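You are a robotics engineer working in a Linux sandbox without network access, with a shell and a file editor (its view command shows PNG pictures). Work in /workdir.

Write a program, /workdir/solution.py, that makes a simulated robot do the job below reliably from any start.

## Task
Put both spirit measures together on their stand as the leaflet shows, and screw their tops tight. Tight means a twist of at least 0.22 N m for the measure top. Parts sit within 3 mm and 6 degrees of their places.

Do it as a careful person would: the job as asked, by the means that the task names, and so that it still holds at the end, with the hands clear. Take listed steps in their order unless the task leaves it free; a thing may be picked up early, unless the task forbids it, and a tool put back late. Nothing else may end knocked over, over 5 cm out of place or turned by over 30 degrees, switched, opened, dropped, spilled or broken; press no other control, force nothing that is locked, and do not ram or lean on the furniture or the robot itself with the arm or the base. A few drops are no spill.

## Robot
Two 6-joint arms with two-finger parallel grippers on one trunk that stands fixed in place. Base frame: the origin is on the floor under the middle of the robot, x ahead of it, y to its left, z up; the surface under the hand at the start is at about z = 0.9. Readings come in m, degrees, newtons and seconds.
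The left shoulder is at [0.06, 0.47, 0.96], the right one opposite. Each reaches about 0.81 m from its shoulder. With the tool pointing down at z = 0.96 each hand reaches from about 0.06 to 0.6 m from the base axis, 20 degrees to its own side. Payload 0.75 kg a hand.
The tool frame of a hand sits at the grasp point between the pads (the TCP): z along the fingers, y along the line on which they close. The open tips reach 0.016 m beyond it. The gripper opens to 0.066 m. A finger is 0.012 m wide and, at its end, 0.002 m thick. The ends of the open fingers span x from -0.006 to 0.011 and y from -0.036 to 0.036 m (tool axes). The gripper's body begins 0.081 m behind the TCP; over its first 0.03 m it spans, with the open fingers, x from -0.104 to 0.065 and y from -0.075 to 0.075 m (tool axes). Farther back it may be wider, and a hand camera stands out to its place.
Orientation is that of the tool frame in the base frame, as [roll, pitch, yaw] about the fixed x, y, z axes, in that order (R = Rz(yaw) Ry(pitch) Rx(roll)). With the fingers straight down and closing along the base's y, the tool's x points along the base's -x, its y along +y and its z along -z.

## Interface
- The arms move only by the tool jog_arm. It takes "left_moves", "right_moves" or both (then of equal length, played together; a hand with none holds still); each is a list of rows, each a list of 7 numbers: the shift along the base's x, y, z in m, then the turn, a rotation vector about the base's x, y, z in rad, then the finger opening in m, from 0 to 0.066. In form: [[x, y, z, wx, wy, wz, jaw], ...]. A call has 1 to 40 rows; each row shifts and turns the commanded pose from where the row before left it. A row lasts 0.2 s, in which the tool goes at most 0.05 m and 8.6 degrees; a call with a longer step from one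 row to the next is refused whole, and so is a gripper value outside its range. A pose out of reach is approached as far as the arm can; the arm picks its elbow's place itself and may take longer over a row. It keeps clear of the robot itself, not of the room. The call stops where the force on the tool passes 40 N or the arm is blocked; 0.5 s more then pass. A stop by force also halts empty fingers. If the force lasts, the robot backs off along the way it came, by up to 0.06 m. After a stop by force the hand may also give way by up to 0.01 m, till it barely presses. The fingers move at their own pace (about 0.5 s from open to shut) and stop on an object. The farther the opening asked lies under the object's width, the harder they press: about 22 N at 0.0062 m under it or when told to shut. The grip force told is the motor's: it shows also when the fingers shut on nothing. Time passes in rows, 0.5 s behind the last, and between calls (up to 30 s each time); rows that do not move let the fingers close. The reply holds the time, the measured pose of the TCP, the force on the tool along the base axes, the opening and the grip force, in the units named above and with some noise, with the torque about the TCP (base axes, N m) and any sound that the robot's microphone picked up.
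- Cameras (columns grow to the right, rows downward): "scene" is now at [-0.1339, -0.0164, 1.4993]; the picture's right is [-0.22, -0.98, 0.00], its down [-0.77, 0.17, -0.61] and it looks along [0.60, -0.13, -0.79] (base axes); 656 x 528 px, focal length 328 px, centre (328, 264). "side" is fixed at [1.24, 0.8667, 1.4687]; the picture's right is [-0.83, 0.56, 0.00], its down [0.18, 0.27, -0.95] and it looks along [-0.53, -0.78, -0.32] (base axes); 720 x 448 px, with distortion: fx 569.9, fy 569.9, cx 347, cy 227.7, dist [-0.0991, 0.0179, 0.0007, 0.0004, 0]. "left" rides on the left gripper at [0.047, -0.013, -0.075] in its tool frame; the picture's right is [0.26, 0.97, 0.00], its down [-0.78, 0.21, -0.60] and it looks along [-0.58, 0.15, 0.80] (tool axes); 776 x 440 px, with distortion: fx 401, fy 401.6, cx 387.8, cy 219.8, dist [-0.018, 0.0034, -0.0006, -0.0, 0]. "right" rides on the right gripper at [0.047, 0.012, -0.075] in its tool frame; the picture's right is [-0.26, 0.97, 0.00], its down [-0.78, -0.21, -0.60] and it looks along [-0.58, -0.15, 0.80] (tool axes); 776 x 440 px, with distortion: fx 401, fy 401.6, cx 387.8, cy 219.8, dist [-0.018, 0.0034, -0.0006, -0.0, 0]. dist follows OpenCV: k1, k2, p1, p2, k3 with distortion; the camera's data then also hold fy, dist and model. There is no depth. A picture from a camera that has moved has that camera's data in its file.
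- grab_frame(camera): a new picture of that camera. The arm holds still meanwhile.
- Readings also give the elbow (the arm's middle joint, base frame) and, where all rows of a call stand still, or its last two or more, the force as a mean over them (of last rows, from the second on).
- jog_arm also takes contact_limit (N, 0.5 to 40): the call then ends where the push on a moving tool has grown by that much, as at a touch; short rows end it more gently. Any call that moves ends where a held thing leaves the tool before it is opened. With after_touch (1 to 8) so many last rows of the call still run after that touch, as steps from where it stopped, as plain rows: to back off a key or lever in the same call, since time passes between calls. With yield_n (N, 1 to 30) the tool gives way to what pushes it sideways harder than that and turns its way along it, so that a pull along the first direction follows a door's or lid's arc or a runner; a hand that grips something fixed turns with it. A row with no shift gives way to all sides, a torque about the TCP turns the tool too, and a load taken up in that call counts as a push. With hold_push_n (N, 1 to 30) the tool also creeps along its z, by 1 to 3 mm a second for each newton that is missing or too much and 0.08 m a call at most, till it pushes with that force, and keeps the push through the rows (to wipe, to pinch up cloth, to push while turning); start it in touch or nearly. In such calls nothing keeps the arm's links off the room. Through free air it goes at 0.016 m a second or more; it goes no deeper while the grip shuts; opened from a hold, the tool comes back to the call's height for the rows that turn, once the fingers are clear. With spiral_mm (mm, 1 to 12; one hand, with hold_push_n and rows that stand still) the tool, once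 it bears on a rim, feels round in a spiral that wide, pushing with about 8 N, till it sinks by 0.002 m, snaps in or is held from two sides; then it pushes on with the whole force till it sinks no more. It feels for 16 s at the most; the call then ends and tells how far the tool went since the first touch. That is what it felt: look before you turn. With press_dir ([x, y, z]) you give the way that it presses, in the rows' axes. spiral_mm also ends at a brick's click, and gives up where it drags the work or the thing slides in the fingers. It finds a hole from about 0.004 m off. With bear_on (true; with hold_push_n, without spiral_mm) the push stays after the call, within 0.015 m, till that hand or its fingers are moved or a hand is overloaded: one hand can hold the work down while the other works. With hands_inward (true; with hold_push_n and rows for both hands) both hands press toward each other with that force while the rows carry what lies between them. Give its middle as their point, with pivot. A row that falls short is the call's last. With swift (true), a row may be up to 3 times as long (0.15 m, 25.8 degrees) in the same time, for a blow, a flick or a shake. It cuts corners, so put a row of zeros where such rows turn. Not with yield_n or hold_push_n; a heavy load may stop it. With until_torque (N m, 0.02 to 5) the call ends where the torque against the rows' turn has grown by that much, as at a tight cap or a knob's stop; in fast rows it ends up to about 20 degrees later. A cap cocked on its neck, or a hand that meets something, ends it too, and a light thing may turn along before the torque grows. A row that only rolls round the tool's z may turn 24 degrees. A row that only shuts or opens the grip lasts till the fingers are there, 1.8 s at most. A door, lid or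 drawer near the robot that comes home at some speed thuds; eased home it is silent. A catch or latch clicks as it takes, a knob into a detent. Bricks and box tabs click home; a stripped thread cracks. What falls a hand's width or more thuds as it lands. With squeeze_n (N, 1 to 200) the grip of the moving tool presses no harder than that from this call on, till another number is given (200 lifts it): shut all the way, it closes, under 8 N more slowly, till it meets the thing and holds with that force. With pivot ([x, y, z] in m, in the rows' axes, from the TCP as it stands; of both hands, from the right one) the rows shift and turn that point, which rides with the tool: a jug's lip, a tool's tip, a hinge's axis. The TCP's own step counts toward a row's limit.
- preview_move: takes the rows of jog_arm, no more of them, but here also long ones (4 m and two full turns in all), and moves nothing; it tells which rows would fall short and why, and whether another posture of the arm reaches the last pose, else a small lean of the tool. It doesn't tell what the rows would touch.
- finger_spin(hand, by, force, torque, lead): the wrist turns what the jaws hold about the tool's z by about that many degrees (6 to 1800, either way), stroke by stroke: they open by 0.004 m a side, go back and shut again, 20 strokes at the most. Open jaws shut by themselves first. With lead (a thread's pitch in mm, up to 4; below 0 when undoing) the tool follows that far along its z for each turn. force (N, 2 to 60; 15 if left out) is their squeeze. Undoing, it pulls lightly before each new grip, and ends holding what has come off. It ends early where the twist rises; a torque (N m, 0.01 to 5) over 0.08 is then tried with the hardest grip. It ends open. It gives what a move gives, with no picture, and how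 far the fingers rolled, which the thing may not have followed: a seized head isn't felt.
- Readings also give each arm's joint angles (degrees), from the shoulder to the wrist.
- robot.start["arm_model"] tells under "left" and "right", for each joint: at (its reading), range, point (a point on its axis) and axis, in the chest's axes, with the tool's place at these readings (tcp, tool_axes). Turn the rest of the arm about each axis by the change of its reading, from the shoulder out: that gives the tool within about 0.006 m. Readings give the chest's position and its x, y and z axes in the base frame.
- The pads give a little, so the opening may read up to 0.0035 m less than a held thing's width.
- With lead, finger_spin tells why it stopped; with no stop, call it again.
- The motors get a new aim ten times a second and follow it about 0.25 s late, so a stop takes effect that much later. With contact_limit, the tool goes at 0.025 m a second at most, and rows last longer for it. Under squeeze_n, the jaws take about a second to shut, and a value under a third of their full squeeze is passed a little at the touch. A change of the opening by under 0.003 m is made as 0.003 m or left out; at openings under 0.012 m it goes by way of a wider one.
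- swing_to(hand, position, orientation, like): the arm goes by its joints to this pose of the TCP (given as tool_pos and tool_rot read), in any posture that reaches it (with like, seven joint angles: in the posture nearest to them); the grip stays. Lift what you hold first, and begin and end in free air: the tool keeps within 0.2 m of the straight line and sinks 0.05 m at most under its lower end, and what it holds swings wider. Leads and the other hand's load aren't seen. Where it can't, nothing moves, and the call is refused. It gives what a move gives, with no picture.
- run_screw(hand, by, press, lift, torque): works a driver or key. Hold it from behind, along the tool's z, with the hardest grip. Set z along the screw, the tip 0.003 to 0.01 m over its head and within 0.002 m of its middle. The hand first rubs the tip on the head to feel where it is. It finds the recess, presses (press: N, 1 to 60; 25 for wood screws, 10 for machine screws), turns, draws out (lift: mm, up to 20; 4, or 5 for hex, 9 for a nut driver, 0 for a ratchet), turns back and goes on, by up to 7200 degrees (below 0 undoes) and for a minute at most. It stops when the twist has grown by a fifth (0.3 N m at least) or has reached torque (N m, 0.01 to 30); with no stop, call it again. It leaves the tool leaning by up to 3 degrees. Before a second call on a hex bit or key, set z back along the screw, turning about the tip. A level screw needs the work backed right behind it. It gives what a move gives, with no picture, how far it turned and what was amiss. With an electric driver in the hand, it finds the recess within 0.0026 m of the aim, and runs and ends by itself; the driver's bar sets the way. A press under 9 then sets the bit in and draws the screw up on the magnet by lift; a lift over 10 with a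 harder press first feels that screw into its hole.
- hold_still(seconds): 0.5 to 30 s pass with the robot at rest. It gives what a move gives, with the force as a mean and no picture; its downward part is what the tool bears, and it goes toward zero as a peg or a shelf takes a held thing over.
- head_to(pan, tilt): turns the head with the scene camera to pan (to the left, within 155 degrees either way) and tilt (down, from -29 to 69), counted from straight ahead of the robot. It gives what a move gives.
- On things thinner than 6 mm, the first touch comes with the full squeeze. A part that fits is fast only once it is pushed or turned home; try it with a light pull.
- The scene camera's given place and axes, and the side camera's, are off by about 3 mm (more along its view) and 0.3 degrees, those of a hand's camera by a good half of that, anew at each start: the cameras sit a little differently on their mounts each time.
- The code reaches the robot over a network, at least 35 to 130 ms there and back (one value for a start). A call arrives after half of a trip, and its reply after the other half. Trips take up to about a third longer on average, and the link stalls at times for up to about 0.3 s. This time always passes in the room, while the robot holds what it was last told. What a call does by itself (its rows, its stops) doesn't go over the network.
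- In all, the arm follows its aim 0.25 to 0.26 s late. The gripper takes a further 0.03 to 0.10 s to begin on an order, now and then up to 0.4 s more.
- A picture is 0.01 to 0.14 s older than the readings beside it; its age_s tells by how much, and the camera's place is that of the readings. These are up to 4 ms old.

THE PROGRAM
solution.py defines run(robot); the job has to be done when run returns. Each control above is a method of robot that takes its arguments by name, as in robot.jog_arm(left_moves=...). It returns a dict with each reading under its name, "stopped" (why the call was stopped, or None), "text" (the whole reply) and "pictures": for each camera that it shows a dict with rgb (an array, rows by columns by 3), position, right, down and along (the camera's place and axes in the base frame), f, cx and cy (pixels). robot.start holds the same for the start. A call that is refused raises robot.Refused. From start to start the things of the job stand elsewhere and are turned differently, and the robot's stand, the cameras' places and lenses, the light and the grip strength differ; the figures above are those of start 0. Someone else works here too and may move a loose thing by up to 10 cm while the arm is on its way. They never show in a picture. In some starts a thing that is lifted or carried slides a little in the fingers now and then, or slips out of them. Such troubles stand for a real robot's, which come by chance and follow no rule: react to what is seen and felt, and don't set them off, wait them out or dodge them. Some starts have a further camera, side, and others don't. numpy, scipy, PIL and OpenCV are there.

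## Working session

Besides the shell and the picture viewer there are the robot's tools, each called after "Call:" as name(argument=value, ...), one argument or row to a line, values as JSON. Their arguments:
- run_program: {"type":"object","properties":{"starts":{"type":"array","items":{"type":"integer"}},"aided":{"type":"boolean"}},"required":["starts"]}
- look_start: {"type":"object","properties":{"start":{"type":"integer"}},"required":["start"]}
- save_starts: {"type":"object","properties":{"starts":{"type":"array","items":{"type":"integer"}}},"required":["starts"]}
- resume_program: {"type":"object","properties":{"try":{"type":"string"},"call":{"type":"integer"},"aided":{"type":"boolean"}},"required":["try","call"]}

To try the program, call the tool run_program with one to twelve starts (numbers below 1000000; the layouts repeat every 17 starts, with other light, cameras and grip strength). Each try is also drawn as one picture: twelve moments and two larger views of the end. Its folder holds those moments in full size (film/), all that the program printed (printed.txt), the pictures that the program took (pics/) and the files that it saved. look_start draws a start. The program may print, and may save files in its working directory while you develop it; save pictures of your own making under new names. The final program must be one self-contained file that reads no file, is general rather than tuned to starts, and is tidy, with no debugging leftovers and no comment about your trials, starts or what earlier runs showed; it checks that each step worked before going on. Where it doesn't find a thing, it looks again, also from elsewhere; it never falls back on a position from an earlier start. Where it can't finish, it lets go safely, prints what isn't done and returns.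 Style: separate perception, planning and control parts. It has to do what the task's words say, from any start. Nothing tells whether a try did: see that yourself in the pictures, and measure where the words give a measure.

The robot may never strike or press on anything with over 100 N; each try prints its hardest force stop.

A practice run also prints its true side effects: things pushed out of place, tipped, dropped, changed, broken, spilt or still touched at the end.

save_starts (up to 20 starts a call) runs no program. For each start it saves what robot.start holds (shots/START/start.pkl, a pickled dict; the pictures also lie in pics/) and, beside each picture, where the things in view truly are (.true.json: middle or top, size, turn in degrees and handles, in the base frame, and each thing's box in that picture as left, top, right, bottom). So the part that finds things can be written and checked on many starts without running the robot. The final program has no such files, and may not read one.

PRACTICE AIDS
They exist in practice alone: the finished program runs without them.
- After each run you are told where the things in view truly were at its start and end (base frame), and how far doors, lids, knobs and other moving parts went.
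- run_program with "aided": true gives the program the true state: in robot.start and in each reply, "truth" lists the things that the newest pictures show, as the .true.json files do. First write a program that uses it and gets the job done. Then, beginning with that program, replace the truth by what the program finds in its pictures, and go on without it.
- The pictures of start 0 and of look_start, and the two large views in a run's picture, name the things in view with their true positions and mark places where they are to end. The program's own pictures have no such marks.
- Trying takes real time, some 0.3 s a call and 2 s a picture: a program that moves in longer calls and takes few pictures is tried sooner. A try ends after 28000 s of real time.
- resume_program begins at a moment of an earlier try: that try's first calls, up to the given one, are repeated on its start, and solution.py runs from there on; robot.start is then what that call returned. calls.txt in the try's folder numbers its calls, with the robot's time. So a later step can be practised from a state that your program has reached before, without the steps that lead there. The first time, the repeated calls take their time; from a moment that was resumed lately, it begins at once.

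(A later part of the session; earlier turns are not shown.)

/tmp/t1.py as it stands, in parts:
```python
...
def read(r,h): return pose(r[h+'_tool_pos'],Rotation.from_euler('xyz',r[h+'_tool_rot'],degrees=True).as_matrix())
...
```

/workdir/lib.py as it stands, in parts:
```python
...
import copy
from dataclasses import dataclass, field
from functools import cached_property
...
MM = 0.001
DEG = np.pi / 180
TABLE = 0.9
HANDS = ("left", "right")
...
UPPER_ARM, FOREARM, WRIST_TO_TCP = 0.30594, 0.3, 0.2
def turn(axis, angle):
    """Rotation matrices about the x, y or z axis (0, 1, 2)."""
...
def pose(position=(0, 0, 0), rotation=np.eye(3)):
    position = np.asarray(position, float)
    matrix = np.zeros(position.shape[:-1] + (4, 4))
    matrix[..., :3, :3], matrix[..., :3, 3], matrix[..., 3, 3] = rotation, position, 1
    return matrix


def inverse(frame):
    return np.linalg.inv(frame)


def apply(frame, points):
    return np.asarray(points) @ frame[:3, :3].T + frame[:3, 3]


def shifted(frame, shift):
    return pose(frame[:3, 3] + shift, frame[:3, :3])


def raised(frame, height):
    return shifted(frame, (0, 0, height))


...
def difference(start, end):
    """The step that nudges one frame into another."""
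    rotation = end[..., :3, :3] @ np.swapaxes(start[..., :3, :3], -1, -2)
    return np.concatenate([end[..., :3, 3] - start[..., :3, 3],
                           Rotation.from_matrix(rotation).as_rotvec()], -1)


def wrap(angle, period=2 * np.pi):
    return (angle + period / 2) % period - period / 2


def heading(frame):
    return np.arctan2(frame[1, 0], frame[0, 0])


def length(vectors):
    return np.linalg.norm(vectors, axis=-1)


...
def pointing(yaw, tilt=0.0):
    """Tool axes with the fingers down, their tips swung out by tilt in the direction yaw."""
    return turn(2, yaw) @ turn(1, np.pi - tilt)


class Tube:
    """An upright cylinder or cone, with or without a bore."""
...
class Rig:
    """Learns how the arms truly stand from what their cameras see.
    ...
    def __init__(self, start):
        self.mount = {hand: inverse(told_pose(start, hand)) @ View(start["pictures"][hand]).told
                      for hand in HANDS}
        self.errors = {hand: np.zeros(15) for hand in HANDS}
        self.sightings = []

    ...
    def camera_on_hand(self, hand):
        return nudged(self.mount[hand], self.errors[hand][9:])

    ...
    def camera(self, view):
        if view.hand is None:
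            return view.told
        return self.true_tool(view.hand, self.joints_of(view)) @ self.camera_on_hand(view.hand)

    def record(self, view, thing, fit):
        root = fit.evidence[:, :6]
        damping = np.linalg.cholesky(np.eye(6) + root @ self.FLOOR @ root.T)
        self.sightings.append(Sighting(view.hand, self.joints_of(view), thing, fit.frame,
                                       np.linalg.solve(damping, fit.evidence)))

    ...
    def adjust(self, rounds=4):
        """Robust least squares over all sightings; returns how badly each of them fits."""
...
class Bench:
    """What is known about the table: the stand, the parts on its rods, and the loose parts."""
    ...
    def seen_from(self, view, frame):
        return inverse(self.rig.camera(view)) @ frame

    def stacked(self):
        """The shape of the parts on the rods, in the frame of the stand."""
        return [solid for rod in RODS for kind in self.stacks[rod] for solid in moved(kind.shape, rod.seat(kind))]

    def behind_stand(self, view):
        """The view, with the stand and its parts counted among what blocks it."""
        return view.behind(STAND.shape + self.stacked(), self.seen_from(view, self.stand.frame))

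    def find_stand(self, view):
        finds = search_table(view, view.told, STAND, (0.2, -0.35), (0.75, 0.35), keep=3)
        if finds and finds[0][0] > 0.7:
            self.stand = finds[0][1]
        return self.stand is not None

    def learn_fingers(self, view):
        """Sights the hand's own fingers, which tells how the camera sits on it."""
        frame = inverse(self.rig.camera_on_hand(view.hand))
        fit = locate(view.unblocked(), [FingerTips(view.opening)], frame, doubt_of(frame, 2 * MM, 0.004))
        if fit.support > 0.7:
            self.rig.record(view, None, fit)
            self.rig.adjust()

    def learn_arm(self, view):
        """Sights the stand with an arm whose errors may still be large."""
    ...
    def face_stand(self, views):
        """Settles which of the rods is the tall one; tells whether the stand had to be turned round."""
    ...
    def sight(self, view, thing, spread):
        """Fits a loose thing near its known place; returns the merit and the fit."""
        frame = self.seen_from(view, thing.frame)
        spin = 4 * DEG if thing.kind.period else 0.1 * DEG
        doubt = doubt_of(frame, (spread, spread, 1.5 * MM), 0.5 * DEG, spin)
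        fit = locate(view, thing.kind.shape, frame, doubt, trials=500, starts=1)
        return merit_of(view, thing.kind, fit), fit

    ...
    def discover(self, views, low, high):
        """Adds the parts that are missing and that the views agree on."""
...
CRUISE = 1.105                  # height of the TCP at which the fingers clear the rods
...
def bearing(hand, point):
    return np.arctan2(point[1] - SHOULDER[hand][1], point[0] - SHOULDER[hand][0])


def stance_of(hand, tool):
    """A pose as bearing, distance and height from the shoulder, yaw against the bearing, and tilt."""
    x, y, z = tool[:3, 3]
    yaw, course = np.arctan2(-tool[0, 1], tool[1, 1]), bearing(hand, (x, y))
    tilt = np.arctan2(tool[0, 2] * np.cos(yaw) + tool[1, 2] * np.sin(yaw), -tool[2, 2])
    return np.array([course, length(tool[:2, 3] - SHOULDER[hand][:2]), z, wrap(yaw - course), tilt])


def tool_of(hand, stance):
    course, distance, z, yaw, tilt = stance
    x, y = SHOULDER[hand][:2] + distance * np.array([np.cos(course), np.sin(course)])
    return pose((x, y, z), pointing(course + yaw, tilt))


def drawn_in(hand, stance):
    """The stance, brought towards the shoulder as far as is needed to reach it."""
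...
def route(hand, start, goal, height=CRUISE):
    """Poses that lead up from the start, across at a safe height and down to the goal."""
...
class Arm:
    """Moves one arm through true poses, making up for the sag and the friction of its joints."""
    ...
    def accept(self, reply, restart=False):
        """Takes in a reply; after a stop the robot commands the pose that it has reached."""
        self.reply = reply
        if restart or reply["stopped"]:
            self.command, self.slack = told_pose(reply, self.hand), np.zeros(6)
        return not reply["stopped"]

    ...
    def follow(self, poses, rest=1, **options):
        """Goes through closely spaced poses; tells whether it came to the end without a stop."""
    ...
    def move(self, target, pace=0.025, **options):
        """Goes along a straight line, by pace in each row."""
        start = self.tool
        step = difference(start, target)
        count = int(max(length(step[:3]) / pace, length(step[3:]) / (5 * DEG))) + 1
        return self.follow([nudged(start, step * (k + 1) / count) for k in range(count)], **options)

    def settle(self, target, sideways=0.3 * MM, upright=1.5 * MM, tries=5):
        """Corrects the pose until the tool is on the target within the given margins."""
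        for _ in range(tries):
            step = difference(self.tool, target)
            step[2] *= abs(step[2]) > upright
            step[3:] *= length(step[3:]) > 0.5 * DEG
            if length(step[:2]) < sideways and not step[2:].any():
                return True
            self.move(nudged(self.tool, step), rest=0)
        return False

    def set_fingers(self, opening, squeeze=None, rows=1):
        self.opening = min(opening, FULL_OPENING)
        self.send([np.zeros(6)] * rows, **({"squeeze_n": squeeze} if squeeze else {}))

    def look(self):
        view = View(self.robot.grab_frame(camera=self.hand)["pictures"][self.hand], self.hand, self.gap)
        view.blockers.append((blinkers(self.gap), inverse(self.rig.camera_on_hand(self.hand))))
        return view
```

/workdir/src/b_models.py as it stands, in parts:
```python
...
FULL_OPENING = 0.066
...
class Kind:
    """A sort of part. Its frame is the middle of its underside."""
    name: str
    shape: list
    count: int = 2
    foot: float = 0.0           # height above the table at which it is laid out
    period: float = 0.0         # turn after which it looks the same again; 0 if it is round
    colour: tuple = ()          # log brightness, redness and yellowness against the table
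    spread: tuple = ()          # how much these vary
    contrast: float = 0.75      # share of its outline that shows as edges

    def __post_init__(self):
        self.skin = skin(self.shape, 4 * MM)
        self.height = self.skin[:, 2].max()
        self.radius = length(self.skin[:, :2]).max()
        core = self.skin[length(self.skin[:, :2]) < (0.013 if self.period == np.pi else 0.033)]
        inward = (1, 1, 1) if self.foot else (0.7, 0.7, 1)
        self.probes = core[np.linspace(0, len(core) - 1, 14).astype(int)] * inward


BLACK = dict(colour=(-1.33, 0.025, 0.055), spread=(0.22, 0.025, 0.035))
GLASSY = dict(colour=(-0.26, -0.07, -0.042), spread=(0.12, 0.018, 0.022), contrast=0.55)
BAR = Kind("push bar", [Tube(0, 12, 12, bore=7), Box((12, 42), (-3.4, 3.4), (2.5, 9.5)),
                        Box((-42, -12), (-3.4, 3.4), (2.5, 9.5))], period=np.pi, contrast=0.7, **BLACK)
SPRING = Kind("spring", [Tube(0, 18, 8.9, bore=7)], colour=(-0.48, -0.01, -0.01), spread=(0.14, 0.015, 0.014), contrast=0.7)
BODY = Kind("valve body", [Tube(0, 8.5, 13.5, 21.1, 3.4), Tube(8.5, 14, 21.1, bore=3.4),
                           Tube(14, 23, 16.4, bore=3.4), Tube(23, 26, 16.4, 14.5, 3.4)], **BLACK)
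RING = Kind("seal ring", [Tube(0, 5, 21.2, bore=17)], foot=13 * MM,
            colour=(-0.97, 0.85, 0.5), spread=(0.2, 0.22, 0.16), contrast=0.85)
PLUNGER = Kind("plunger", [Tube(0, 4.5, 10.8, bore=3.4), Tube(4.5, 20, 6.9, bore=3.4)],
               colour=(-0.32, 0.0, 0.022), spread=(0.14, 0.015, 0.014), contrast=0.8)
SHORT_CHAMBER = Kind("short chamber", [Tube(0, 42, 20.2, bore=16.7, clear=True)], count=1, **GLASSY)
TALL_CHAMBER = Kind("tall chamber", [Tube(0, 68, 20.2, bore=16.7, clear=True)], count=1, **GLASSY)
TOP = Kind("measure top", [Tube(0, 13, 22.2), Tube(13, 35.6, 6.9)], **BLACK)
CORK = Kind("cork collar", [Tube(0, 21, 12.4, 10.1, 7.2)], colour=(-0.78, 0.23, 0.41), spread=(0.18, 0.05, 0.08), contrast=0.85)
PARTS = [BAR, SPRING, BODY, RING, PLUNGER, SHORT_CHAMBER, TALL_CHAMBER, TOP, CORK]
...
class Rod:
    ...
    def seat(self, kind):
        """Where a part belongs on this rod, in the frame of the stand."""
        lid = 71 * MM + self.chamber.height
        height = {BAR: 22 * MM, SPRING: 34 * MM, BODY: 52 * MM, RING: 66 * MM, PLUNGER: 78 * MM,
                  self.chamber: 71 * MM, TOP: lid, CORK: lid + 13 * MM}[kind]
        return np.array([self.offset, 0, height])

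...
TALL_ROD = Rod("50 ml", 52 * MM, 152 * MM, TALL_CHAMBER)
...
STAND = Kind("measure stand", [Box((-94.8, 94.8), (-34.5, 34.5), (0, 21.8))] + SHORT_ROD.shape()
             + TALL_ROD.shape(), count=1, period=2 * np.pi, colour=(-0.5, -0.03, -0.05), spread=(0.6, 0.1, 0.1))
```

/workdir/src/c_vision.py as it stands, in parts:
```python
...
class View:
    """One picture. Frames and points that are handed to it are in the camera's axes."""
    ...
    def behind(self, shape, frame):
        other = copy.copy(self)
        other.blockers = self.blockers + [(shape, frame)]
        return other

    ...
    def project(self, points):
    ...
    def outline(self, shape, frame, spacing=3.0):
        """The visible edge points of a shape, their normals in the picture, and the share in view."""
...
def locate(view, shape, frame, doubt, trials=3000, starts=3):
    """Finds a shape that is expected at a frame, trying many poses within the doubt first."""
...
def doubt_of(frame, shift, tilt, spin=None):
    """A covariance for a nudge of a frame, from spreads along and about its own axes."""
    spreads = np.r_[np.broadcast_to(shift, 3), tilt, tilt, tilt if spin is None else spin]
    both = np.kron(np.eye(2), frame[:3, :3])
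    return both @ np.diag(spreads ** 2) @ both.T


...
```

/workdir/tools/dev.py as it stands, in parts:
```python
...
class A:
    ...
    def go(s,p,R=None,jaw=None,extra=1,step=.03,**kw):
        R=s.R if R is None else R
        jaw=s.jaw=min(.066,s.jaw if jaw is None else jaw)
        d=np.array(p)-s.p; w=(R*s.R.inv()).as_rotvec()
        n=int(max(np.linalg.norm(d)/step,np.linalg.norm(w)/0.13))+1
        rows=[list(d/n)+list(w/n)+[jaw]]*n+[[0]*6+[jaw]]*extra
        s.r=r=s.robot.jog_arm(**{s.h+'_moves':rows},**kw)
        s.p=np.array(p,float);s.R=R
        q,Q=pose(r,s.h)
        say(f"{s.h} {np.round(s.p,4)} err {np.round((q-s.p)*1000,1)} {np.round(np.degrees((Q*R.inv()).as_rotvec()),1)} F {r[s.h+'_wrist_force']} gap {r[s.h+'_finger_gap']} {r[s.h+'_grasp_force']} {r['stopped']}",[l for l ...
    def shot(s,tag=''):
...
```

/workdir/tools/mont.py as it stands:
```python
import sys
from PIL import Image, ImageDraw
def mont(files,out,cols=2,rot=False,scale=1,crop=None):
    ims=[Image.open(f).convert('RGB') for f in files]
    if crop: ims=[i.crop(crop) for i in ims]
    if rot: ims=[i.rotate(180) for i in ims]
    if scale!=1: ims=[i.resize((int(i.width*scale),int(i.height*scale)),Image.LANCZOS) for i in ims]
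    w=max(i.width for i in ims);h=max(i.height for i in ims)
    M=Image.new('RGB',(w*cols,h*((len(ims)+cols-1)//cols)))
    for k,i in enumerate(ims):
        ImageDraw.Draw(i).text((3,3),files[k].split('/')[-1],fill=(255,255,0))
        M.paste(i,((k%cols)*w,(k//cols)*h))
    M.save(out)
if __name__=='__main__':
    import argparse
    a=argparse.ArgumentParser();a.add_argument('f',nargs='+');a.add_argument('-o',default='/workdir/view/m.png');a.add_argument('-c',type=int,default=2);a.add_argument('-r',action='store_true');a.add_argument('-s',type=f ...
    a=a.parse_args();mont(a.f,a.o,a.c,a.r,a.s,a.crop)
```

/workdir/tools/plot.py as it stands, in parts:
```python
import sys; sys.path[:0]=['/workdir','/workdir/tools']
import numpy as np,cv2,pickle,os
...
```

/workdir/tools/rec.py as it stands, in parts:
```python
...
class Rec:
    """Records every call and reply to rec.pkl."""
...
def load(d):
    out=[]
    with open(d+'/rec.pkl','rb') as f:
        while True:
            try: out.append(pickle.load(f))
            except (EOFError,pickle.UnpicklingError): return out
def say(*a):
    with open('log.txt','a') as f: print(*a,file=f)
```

View /workdir/view/m.png

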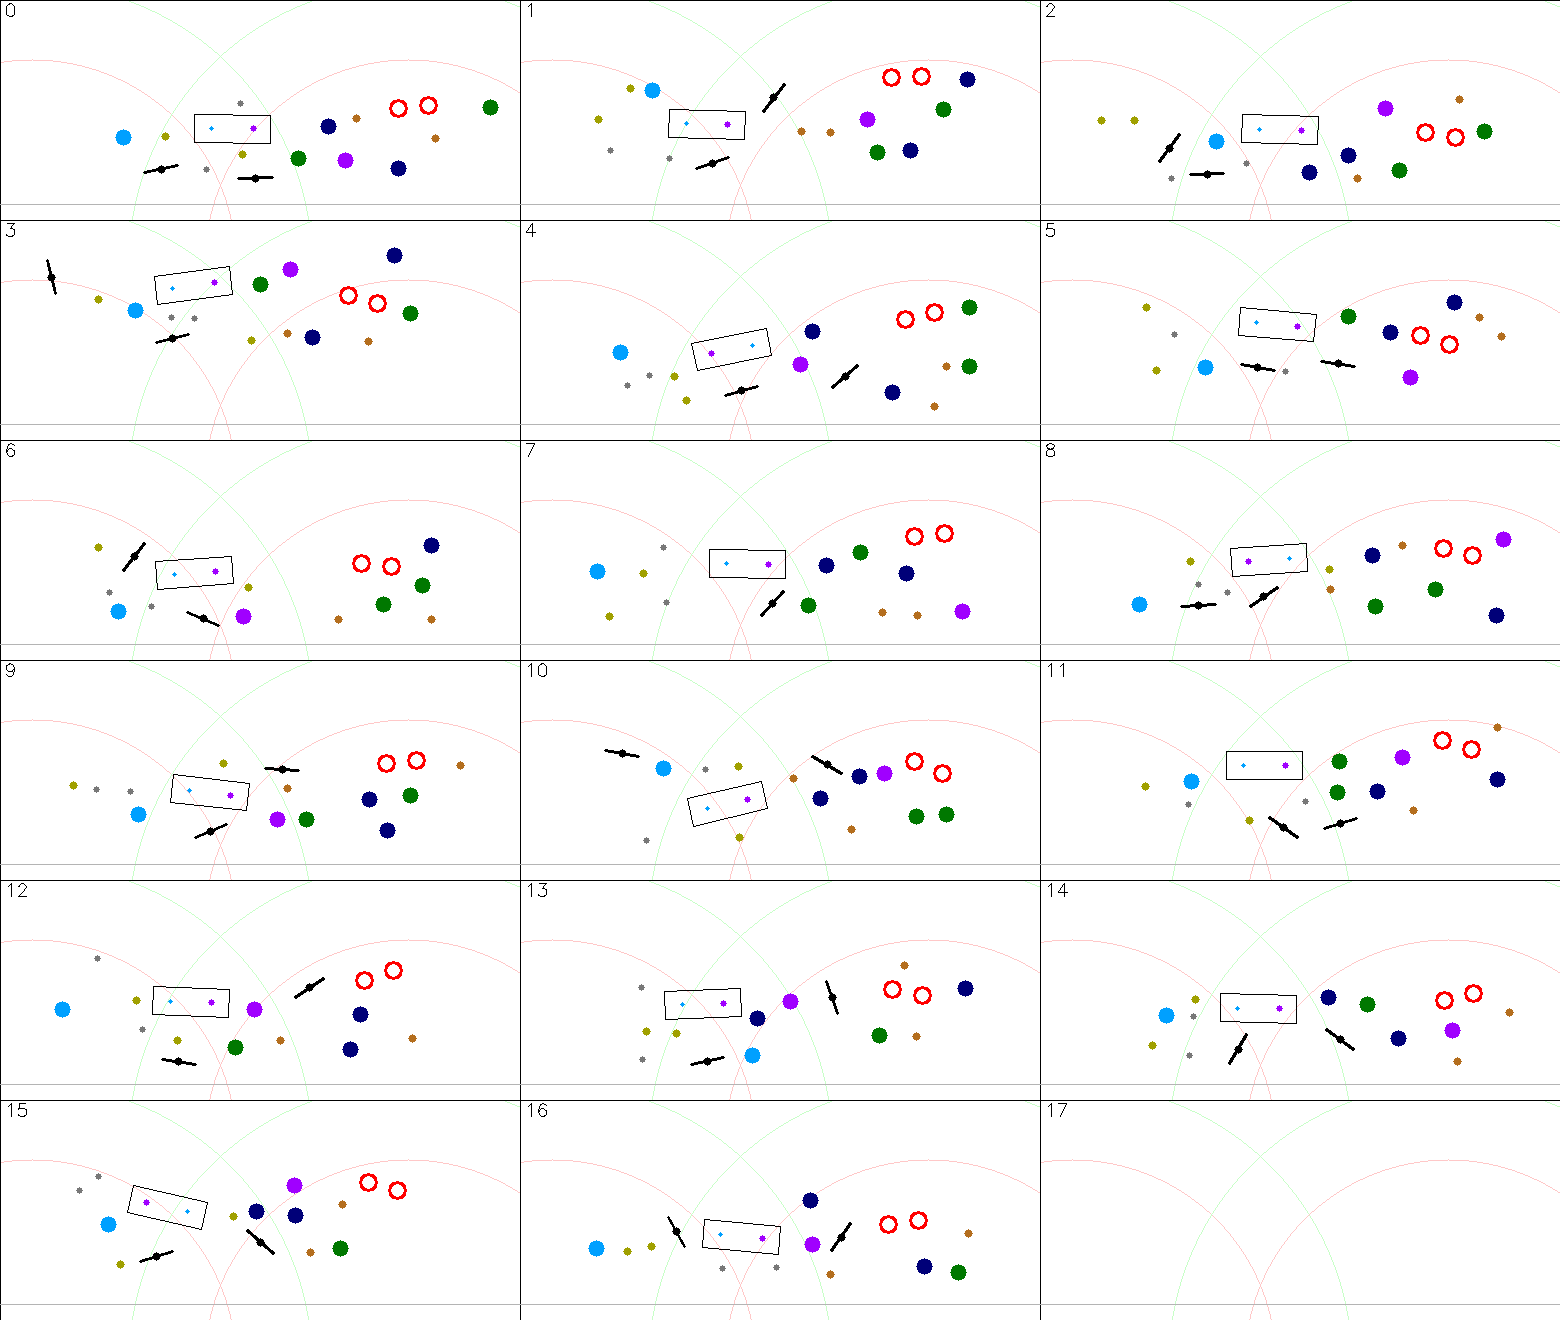

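```bash
cd /workdir; python3 - <<'E'
import re
def sub(f,a,b):
    s=open(f).read();assert a in s,(f,a);open(f,'w').write(s.replace(a,b))
sub('src/a_geometry.py','from dataclasses import dataclass, field','from dataclasses import dataclass')
sub('src/c_vision.py','''    spreads = np.r_[np.broadcast_to(shift, 3), tilt, tilt, tilt if spin is None else spin]''','''    spreads = np.r_[np.broadcast_to(shift, 3), np.broadcast_to(tilt, 2), tilt if spin is None else spin]''')
sub('src/b_models.py','''    contrast: float = 0.75      # share of its outline that shows as edges
''','''    contrast: float = 0.75      # share of its outline that shows as edges
    grip: tuple = ()            # height and width at which it is gripped, in millimetres
''')
sub('src/b_models.py','period=np.pi, contrast=0.7, **BLACK)','period=np.pi, contrast=0.7, grip=(8, 24), **BLACK)')
sub('src/b_models.py','spread=(0.14, 0.015, 0.014), contrast=0.7)','spread=(0.14, 0.015, 0.014), contrast=0.7, grip=(9, 18))')
sub('src/b_models.py','Tube(23, 26, 16.4, 14.5, 3.4)], **BLACK)','Tube(23, 26, 16.4, 14.5, 3.4)], grip=(21.5, 32.8), **BLACK)')
sub('src/b_models.py','spread=(0.2, 0.22, 0.16), contrast=0.85)','spread=(0.2, 0.22, 0.16), contrast=0.85, grip=(4, 42.4))')
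sub('src/b_models.py','spread=(0.14, 0.015, 0.014), contrast=0.8)','spread=(0.14, 0.015, 0.014), contrast=0.8, grip=(12.5, 13.8))')
sub('src/b_models.py','count=1, **GLASSY)','count=1, grip=(24, 40.4), **GLASSY)')
sub('src/b_models.py','Tube(13, 35.6, 6.9)], **BLACK)','Tube(13, 35.6, 6.9)], grip=(8.5, 44.4), **BLACK)')
sub('src/b_models.py','spread=(0.18, 0.05, 0.08), contrast=0.85)','spread=(0.18, 0.05, 0.08), contrast=0.85, grip=(9, 24))')
s=open('src/f_arm.py').read()
a=s.index('    def settle(');b=s.index('    def set_fingers')
s=s[:a]+'''    def aim(self, point, goal, margin=0.2 * MM, tries=4):
        """Swings the wrist alone until a point that rides with the tool is over the goal."""
        for _ in range(tries):
            tool = self.tool
            wrist, nose = apply(tool, [(0, 0, -WRIST_TO_TCP), point])
            miss = (goal - nose)[:2]
            if length(miss) < margin:
                break
            swing = Rotation.from_rotvec(np.array([-miss[1], miss[0], 0]) / (nose - wrist)[2]).as_matrix()
            self.follow([pose(wrist + swing @ (tool[:3, 3] - wrist), swing @ tool[:3, :3])], rest=0)

'''+s[b:]
open('src/f_arm.py','w').write(s)
E
cat >> src/e_plan.py <<'E'
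PAD = np.array([3, 0, 10]) * MM     # middle of the pads, in the tool's axes
SKIM = 0.998                        # height of the TCP at which the fingers clear the loose parts


def grasp_of(kind, tilt, twist=0.0):
    """The tool's pose in the frame of a part that it grips."""
    rotation = pointing(twist, tilt)
    pad = PAD * (kind is not TOP, 1, 1)
    height = kind.grip[0] * MM + 3 * MM * np.sin(tilt)
    return pose(np.array([0, 0, height]) - rotation @ pad, rotation)


def vantage(point, yaw, tilt, height):
    """The pose of the tool, at a given height, from which its camera has a clear view of a point."""
    rotation = pointing(yaw, tilt)
    lens = rotation @ (0.047, 0, -0.075)
    ahead = (height + lens[2] - point[2]) * np.tan(tilt + 22 * DEG)
    return pose((*(point[:2] - lens[:2] - ahead * np.array([np.cos(yaw), np.sin(yaw)])), height), rotation)


E
sh tools/build.sh
cat > tools/harness.py <<'E'
import pickle,lib
from rec import Rec,say
def consts(): return {('K',k.name):k for k in lib.PARTS+[lib.STAND]}|{('R',r.name):r for r in lib.RODS}
def save(obj,robot,name):
    ids={id(v):k for k,v in consts().items()};ids[id(robot)]=('robot',)
    class P(pickle.Pickler):
        def persistent_id(s,o): return ids.get(id(o))
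    with open(name+'.ck','wb') as f: P(f).dump(obj)
    say('CK',name,'call',robot.n)
def restore(path,robot):
    C=consts()
    class U(pickle.Unpickler):
        def persistent_load(s,k): return robot if k==('robot',) else C[k]
    return U(open(path,'rb')).load()
def overlay(view,items,name,crop=None,zoom=1):
    """items: (shape, frame in camera axes, colour)"""
    import cv2,numpy as np
    im=cv2.resize(np.ascontiguousarray(view.rgb[...,::-1]),None,fx=zoom,fy=zoom,interpolation=cv2.INTER_CUBIC)
    for shape,frame,col in items:
        p,n,s=view.outline(shape,frame,4.0)
        for u in view.project(lib.apply(frame,p)): cv2.circle(im,tuple(int(v) for v in (u+.5)*zoom),0 if zoom<2 else 1,col,-1)
    if crop: im=im[crop[1]*zoom:crop[3]*zoom,crop[0]*zoom:crop[2]*zoom]
    if name: cv2.imwrite(name,im)
    return im
E
cat > tools/exp.py <<'E'
from lib import *
from rec import Rec,say
from harness import *
np.set_printoptions(precision=2,suppress=True,linewidth=200)
class X:
    def __init__(s,robot):
        s.robot=robot;s.rig=Rig(robot.start);s.arms={h:Arm(robot,s.rig,h) for h in HANDS};s.b=Bench(s.rig);s.k=0
    def go(s,h,T,height=CRUISE):
        a=s.arms[h];return a.follow(route(h,a.tool,tool_of(h,drawn_in(h,stance_of(h,T))),height))
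    def park(s,h): s.go(h,tool_of(h,[0,.2,1.15,0,0]))
    def survey(s,hands=HANDS):
        b=s.b
        for h in HANDS: s.park(h)
        s.robot.head_to(pan=0,tilt=48);b.find_stand(View(s.robot.grab_frame(camera='scene')['pictures']['scene']));S=b.stand.place[:2].copy();V=[];W=[]
        for h in hands:
            a=s.arms[h];g=1 if h=='left' else -1
            for yaw,back,tilt,z in ((-50*g,.13,15,1.11),(-5*g,.12,10,1.11)):
                yaw*=DEG;s.go(h,pose((*(S-back*np.array([np.cos(yaw),np.sin(yaw)])),z),pointing(yaw,tilt*DEG)));W.append(a.look())
            for dx,y in ((-.22,.17),(-.06,.2),(-.06,.5),(-.22,.5)):
                s.go(h,pose((S[0]+dx,y*g,1.11),pointing(0,15*DEG)));V.append(a.look())
            s.park(h)
        for again in (0,1):
            for v in W: b.learn_fingers(v);b.learn_arm(v)
            if not b.face_stand(W): break
            s.rig.sightings=[]
        b.discover(V+W,(S[0]-.2,-.78),(S[0]+.2,.6));say('found',len(b.loose))
    def shot(s,v,items,tag):
        s.k+=1;overlay(v,items,f'o{s.k:03d}_{tag}.png')
    def held_fit(s,h,v,kind,held,spread=.7*MM):
        cam=s.rig.camera_on_hand(h);f=inverse(cam)@held
        d=doubt_of(f,(spread,spread if kind.period else .3*MM,spread),(.5*DEG,1.5*DEG),2*DEG if kind.period else .01*DEG)
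        fit=locate(v,kind.shape,f,d,trials=500,starts=1);new=cam@fit.frame
        say('  held',kind.name,f'sup {fit.support:.2f} share {fit.share:.2f}',difference(np.eye(4),inverse(held)@new)/np.r_[[MM]*3,[DEG]*3])
        return new,fit
    def stand_fit(s,v,extra=[]):
        b=s.b;f=b.seen_from(v,b.stand.frame);w=v.behind(b.stacked(),f) if b.stacked() else v
        fit=locate(w,STAND.shape,f,doubt_of(f,.7*MM,.15*DEG,.4*DEG),trials=500,starts=1);loc=s.rig.camera(v)@fit.frame
        old=b.stand.frame
        if fit.support>.6: s.rig.record(v,b.stand,fit);s.rig.adjust(3)
        loc=s.rig.camera(v)@fit.frame;tip=np.array([.052,0,.152])
        say('  stand',f'sup {fit.support:.2f} share {fit.share:.2f}','local-global',(apply(loc,tip)-apply(b.stand.frame,tip))/MM,'moved',(apply(b.stand.frame,tip)-apply(old,tip))/MM)
        return loc,fit,w
    def pick(s,h,thing,yaw,tilt,squeeze=12,close=0):
        a=s.arms[h];kind=thing.kind;say('PICK',kind.name,thing.place)
        a.opening=min(FULL_OPENING,(kind.grip[1]+24)*MM)
        s.go(h,vantage(thing.frame[:3,3]+(0,0,kind.height/2),yaw,tilt,SKIM));v=a.look()
        m,fit=s.b.sight(s.b.behind_stand(v),thing,3*MM);F=s.rig.camera(v)@fit.frame;say(f'  merit {m:.2f}',(F[:3,3]-thing.frame[:3,3])/MM);s.shot(v,[(kind.shape,fit.frame,(0,255,0))],'see')
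        if m>.7: s.rig.record(v,thing,fit);s.rig.adjust(3)
        F=thing.frame if kind.period else pose(thing.frame[:3,3],turn(2,yaw))
        G=F@grasp_of(kind,tilt,yaw-heading(F))
        a.move(raised(G,kind.height+.012),rest=0);a.move(raised(G,.005),pace=.012,rest=0)
        e=difference(a.tool,raised(G,.005));a.move(G,pace=.004,rest=0);a.aim(PAD,apply(G,PAD),.6*MM,2);say('  at',e[:3]/MM,difference(G,a.tool)[:3]/MM)
        a.set_fingers(close,squeeze,2);held=inverse(a.tool)@F;say('  gap',a.gap,a.reply[h+'_grasp_force'])
        lat=apply(held,(0,0,kind.grip[0]*MM))[1];held=shifted(held,(0,-lat,0))
        a.move(raised(a.tool,.04),pace=.015);v=a.look();held,fit=s.held_fit(h,v,kind,held);s.shot(v,[(kind.shape,fit.frame,(0,255,0))],'held')
        s.b.loose.remove(thing);return held
    def put(s,h,kind,held,rod,yaw,entries,release,off=(0,0)):
        a=s.arms[h];b=s.b;say('PUT',kind.name)
        if kind.period: yaw=yaw+wrap(b.stand.place[2]-yaw,np.pi)
        R=turn(2,yaw);axis=apply(b.stand.frame,(rod.offset,0,0))
        at=lambda z:pose(axis+(*off,z),R)@inverse(held)
        T=at(entries[0]+.012);ty=stance_of(h,T);ty=ty[0]+ty[3]
        s.go(h,shifted(T,-.05*np.array([np.cos(ty),np.sin(ty),0])),1.02);v=a.look()
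        held,hf=s.held_fit(h,v,kind,held,.4*MM);loc,fit,w=s.stand_fit(v.behind(kind.shape,hf.frame))
        s.shot(v,[(kind.shape,hf.frame,(0,255,0)),(STAND.shape,fit.frame,(0,0,255))],'put')
        axis=apply(loc,(rod.offset,0,entries[0]))-(0,0,entries[0]);nose=lambda:apply(a.tool,held[:3,3])
        a.move(at(entries[0]+.012),pace=.015,rest=0)
        for z in entries:
            a.move(at(z+.003),pace=.005,rest=0);e=(nose()-axis-(*off,z))/MM;n=s.robot.n;a.aim(held[:3,3],axis+(*off,0));e2=(nose()-axis-(*off,z))/MM;n=s.robot.n-n;f0=a.force
            a.move(raised(a.tool,axis[2]+z-.005-nose()[2]),pace=.002,rest=1);e3=(nose()-axis-(0,0,z))/MM
            say(f'  entry {z:.3f}',e,n,e2,'->',e3,'dF',a.force-f0)
            if e3[2]>-2.5:
                r=s.robot.jog_arm(**{h+'_moves':[[0,0,0,0,0,0,float(a.opening)]]*2},hold_push_n=4,spiral_mm=3,press_dir=[0,0,-1]);a.accept(r,True)
                say('  spiral',(nose()-axis-(0,0,z))/MM,r['text'][:400])
        a.move(raised(a.tool,axis[2]+release-nose()[2]),pace=.008,rest=1);say('  release',(nose()-axis-(0,0,release))/MM,a.force)
        s.shot(a.look(),[],'rel');return held
    def leave(s,h,kind,rod,top):
        a=s.arms[h];b=s.b
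        a.set_fingers(a.gap+.014,None,2);a.move(raised(a.tool,TABLE+top+.025-a.tool[2,3]),rest=0)
        a.opening=FULL_OPENING;seat=apply(b.stand.frame,rod.seat(kind));s.go(h,vantage(seat+(0,0,.01),bearing(h,seat),30*DEG,max(SKIM,seat[2]+.04)),1.05);v=a.look()
        b.stacks[rod].append(kind);loc,fit,w=s.stand_fit(v)
        s.shot(v,[(b.stacked(),fit.frame,(0,255,0))],'done')
        say('  truth',[(t['centre'],t['yaw'],t['tilt']) for t in s.robot.last.get('truth',[]) if t['name']==kind.name and length(np.array(t['centre'][:2])-seat[:2])<.04])
    def near(s,kind,p): return min((t for t in s.b.loose if t.kind is kind),key=lambda t:length(t.place[:2]-p))
E
cat > solution.py <<'E'
import sys; sys.path[:0]=['/workdir','/workdir/tools']
from exp import *
def run(robot):
    robot=Rec(robot);x=X(robot);x.survey();save(x,robot,'survey');h='right';rod=TALL_ROD
    t=x.near(BAR,(.27,-.09));yaw=62*DEG;tw=wrap(yaw-t.place[2],np.pi);t.place[2]=yaw-tw
    held=x.pick(h,t,yaw,30*DEG);x.put(h,BAR,held,rod,90*DEG,[.152,.052],.043);x.leave(h,BAR,rod,.152);save(x,robot,'bar')
    t=x.near(SPRING,(.29,.03));held=x.pick(h,t,60*DEG,30*DEG);x.put(h,SPRING,held,rod,50*DEG,[.152,.052],.043);x.leave(h,SPRING,rod,.152);save(x,robot,'spring')
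    t=x.near(BODY,(.3,-.44));held=x.pick(h,t,5*DEG,10*DEG);x.put(h,BODY,held,rod,50*DEG,[.152],.053);x.leave(h,BODY,rod,.152);save(x,robot,'body')
E
```

```text
(no output)
```

Call:
run_program(
  starts=[0],
  aided=true,
)

```text
start 0: the program ran to its end; ended at 229 s after 115 calls; force stops 0; side effects: none; picture: runs/014_start0/film.png
truly, at the start (base frame, m): measure stand middle [0.395, -0.03, 0.976], turned -90.0 degrees; push bar middle [0.273, -0.088, 0.906], turned 91.0 degrees; spring middle [0.292, 0.034, 0.909], turned -45.0 degrees; valve body middle [0.406, -0.276, 0.913], turned 10.0 degrees; seal ring middle [0.446, -0.445, 0.915], turned -83.0 degrees; plunger middle [0.331, -0.056, 0.91], turned -19.0 degrees; short chamber middle [0.373, 0.24, 0.921], turned -84.0 degrees; cork collar middle [0.421, -0.34, 0.91], turned 56.0 degrees; push bar middle [0.295, 0.147, 0.906], turned 103.0 degrees; spring middle [0.458, -0.049, 0.909], turned 164.0 degrees; valve body middle [0.299, -0.445, 0.913], turned 28.0 degrees; seal ring middle [0.455, -0.52, 0.915], turned -83.0 degrees; plunger middle [0.375, 0.136, 0.91], turned 156.0 degrees; tall chamber middle [0.318, -0.314, 0.934], turned -174.0 degrees; cork collar middle [0.373, -0.537, 0.91], turned 13.0 degrees; measure top middle [0.321, -0.196, 0.918], turned 18.0 degrees
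truly, at the end (base frame, m): measure stand middle [0.392, -0.033, 0.976], turned -92.0 degrees; push bar middle [0.391, -0.085, 0.928], turned 97.0 degrees; spring middle [0.391, -0.084, 0.943], turned -60.0 degrees; valve body middle [0.406, -0.276, 0.913], turned 10.0 degrees; seal ring middle [0.446, -0.445, 0.915], turned -83.0 degrees; plunger middle [0.331, -0.056, 0.91], turned -19.0 degrees; short chamber middle [0.373, 0.24, 0.921], turned -84.0 degrees; cork collar middle [0.421, -0.34, 0.91], turned 56.0 degrees; push bar middle [0.295, 0.147, 0.906], turned 103.0 degrees; spring middle [0.458, -0.049, 0.909], turned 164.0 degrees; valve body middle [0.391, -0.084, 0.966], turned 73.0 degrees; seal ring middle [0.455, -0.52, 0.915], turned -83.0 degrees; plunger middle [0.375, 0.136, 0.91], turned 156.0 degrees; tall chamber middle [0.318, -0.314, 0.934], turned -174.0 degrees; cork collar middle [0.373, -0.537, 0.91], turned 13.0 degrees; measure top middle [0.321, -0.196, 0.918], turned 18.0 degrees
```

```bash
cd /workdir; cat runs/014_start0/log.txt; ls runs/014_start0/o*.png | tr '\n' ' '; python3 tools/mont.py runs/014_start0/o00[1-6]*.png -c 2
```

```text
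found 16
CK survey call 30
PICK push bar [ 0.28 -0.09  1.58]
  merit 0.88 [ 1.07  0.51 -2.9 ]
  at [-0.37 -1.7  -2.16] [-0.19  0.15 -0.74]
  gap 0.024 10.5
  held push bar sup 0.45 share 0.81 [ 1.18 -0.48 -0.02 -0.18 -3.14 -0.02]
PUT push bar
  held push bar sup 0.46 share 0.80 [ 0.14 -0.06 -0.01 -0.07 -0.26  0.63]
  stand sup 0.81 share 0.48 local-global [-0.04  0.23 -0.81] moved [-0.08 -0.02  0.  ]
  entry 0.152 [0.52 1.88 2.99] 2 [-0.02 -0.03 -0.11] -> [-0.12  1.36 -3.96] dF [2.8 3.6 2.1]
  entry 0.052 [-0.57 -2.69  9.01] 4 [ 0.15 -0.6   7.65] -> [ 0.5   0.69 -2.45] dF [2.9 1.8 2.4]
  spiral [ -1.48   0.17 -28.42] clock: 141.3
left_tool_pos: [0.263, 0.4617, 1.1485]
left_tool_rot: [178.4, 0.2, -179.9]
left_wrist_force: [-0.1, 0.2, -0.2]
left_mean force: [-0.14, 0.02, -0.05]
left_torque: [0.0, -0.01, -0.01]
left_finger_gap: 0.066
left_grasp_force: 0.0
left_joint angles: [3.9, -26.8, 0.0, 98.6, -1.7, 108.1, 3.4]
left_elbow: [-0.0221, 0.4762, 1.255]
right_tool_pos: [0.3905, -0.0832, 0.9397]
right_tool_rot: [-17
  release [ -5.7   -3.41 -16.16] [ 5.1  6.3 -8.5]
  stand sup 0.75 share 0.68 local-global [-2.95 -1.42 -1.22] moved [-0.08 -0.    0.  ]
  truth [([0.391, -0.085, 0.928], 97.0, 0)]
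CK bar call 59
PICK spring [ 0.3   0.03 -0.17]
  merit 1.02 [ 0.63  0.18 -0.2 ]
  at [-0.95 -4.2  -2.86] [ 0.82  0.14 -1.09]
  gap 0.0178 10.7
  held spring sup 0.51 share 0.95 [ 2.91 -0.01 -0.41  0.29  3.71  0.  ]
PUT spring
  held spring sup 0.56 share 0.97 [ 0.52 -0.08 -0.55  0.37  0.51 -0.  ]
  stand sup 0.88 share 0.38 local-global [-2.98 -0.65 -1.47] moved [-0.06  0.01  0.  ]
  entry 0.152 [1.1  1.2  6.88] 4 [-0.53 -0.15  2.48] -> [-0.15  0.81 -2.67] dF [1.5 3.6 1.3]
  entry 0.052 [ 0.83 -2.22  3.12] 4 [-0.53 -0.94  1.69] -> [ 0.01  0.72 -2.95] dF [1.8 3.2 3.6]
  release [0.25 0.62 1.08] [2.4 3.4 3.3]
  stand sup 0.77 share 0.54 local-global [-3.18 -1.54 -1.64] moved [-0.09 -0.    0.  ]
  truth [([0.391, -0.084, 0.943], -60.0, 0)]
CK spring call 90
PICK valve body [ 0.3  -0.45  0.26]
  merit 1.05 [-0.17 -0.14  1.78]
  at [ 1.02  0.41 -0.18] [-0.31 -0.38 -0.75]
  gap 0.0328 10.3
  held valve body sup 0.70 share 0.94 [ 0.51  0.02  0.3   0.01 -0.77  0.  ]
PUT valve body
  held valve body sup 0.63 share 0.93 [-0.12  0.02  0.11 -0.1   0.02 -0.  ]
  stand sup 0.64 share 0.28 local-global [-3.04 -2.02 -1.37] moved [-0.06 -0.03  0.  ]
  entry 0.152 [0.6  1.95 2.74] 4 [-0.86 -0.03  1.85] -> [-0.21  0.78  2.04] dF [ 5.   6.8 11.3]
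  spiral [ -2.43  -0.89 -85.55] clock: 222.7
left_tool_pos: [0.2631, 0.4617, 1.1484]
left_tool_rot: [178.4, 0.2, -179.9]
left_wrist_force: [-0.7, -0.3, -0.4]
left_mean force: [-0.04, 0.1, -0.01]
left_torque: [-0.01, -0.02, -0.01]
left_finger_gap: 0.066
left_grasp_force: 0.2
left_joint angles: [3.9, -26.7, 0.0, 98.6, -1.7, 108.1, 3.5]
left_elbow: [-0.0221, 0.4762, 1.255]
right_tool_pos: [0.3907, -0.0837, 0.9942]
right_tool_rot: [
  release [-2.08 -0.67  2.95] [2.7 4.7 5.5]
  stand sup 0.81 share 0.36 local-global [-3.67 -2.15 -1.48] moved [-0.09 -0.01  0.  ]
  truth [([0.391, -0.084, 0.966], 73.0, 0)]
CK body call 115
runs/014_start0/o001_see.png runs/014_start0/o002_held.png runs/014_start0/o003_put.png runs/014_start0/o004_rel.png runs/014_start0/o005_done.png runs/014_start0/o006_see.png runs/014_start0/o007_held.png runs/014_start0/o008_put.png runs/014_start0/o009_rel.png runs/014_start0/o010_done.png runs/014_start0/o011_see.png runs/014_start0/o012_held.png runs/014_start0/o013_put.png runs/014_start0/o014_rel.png runs/014_start0/o015_done.png 
```

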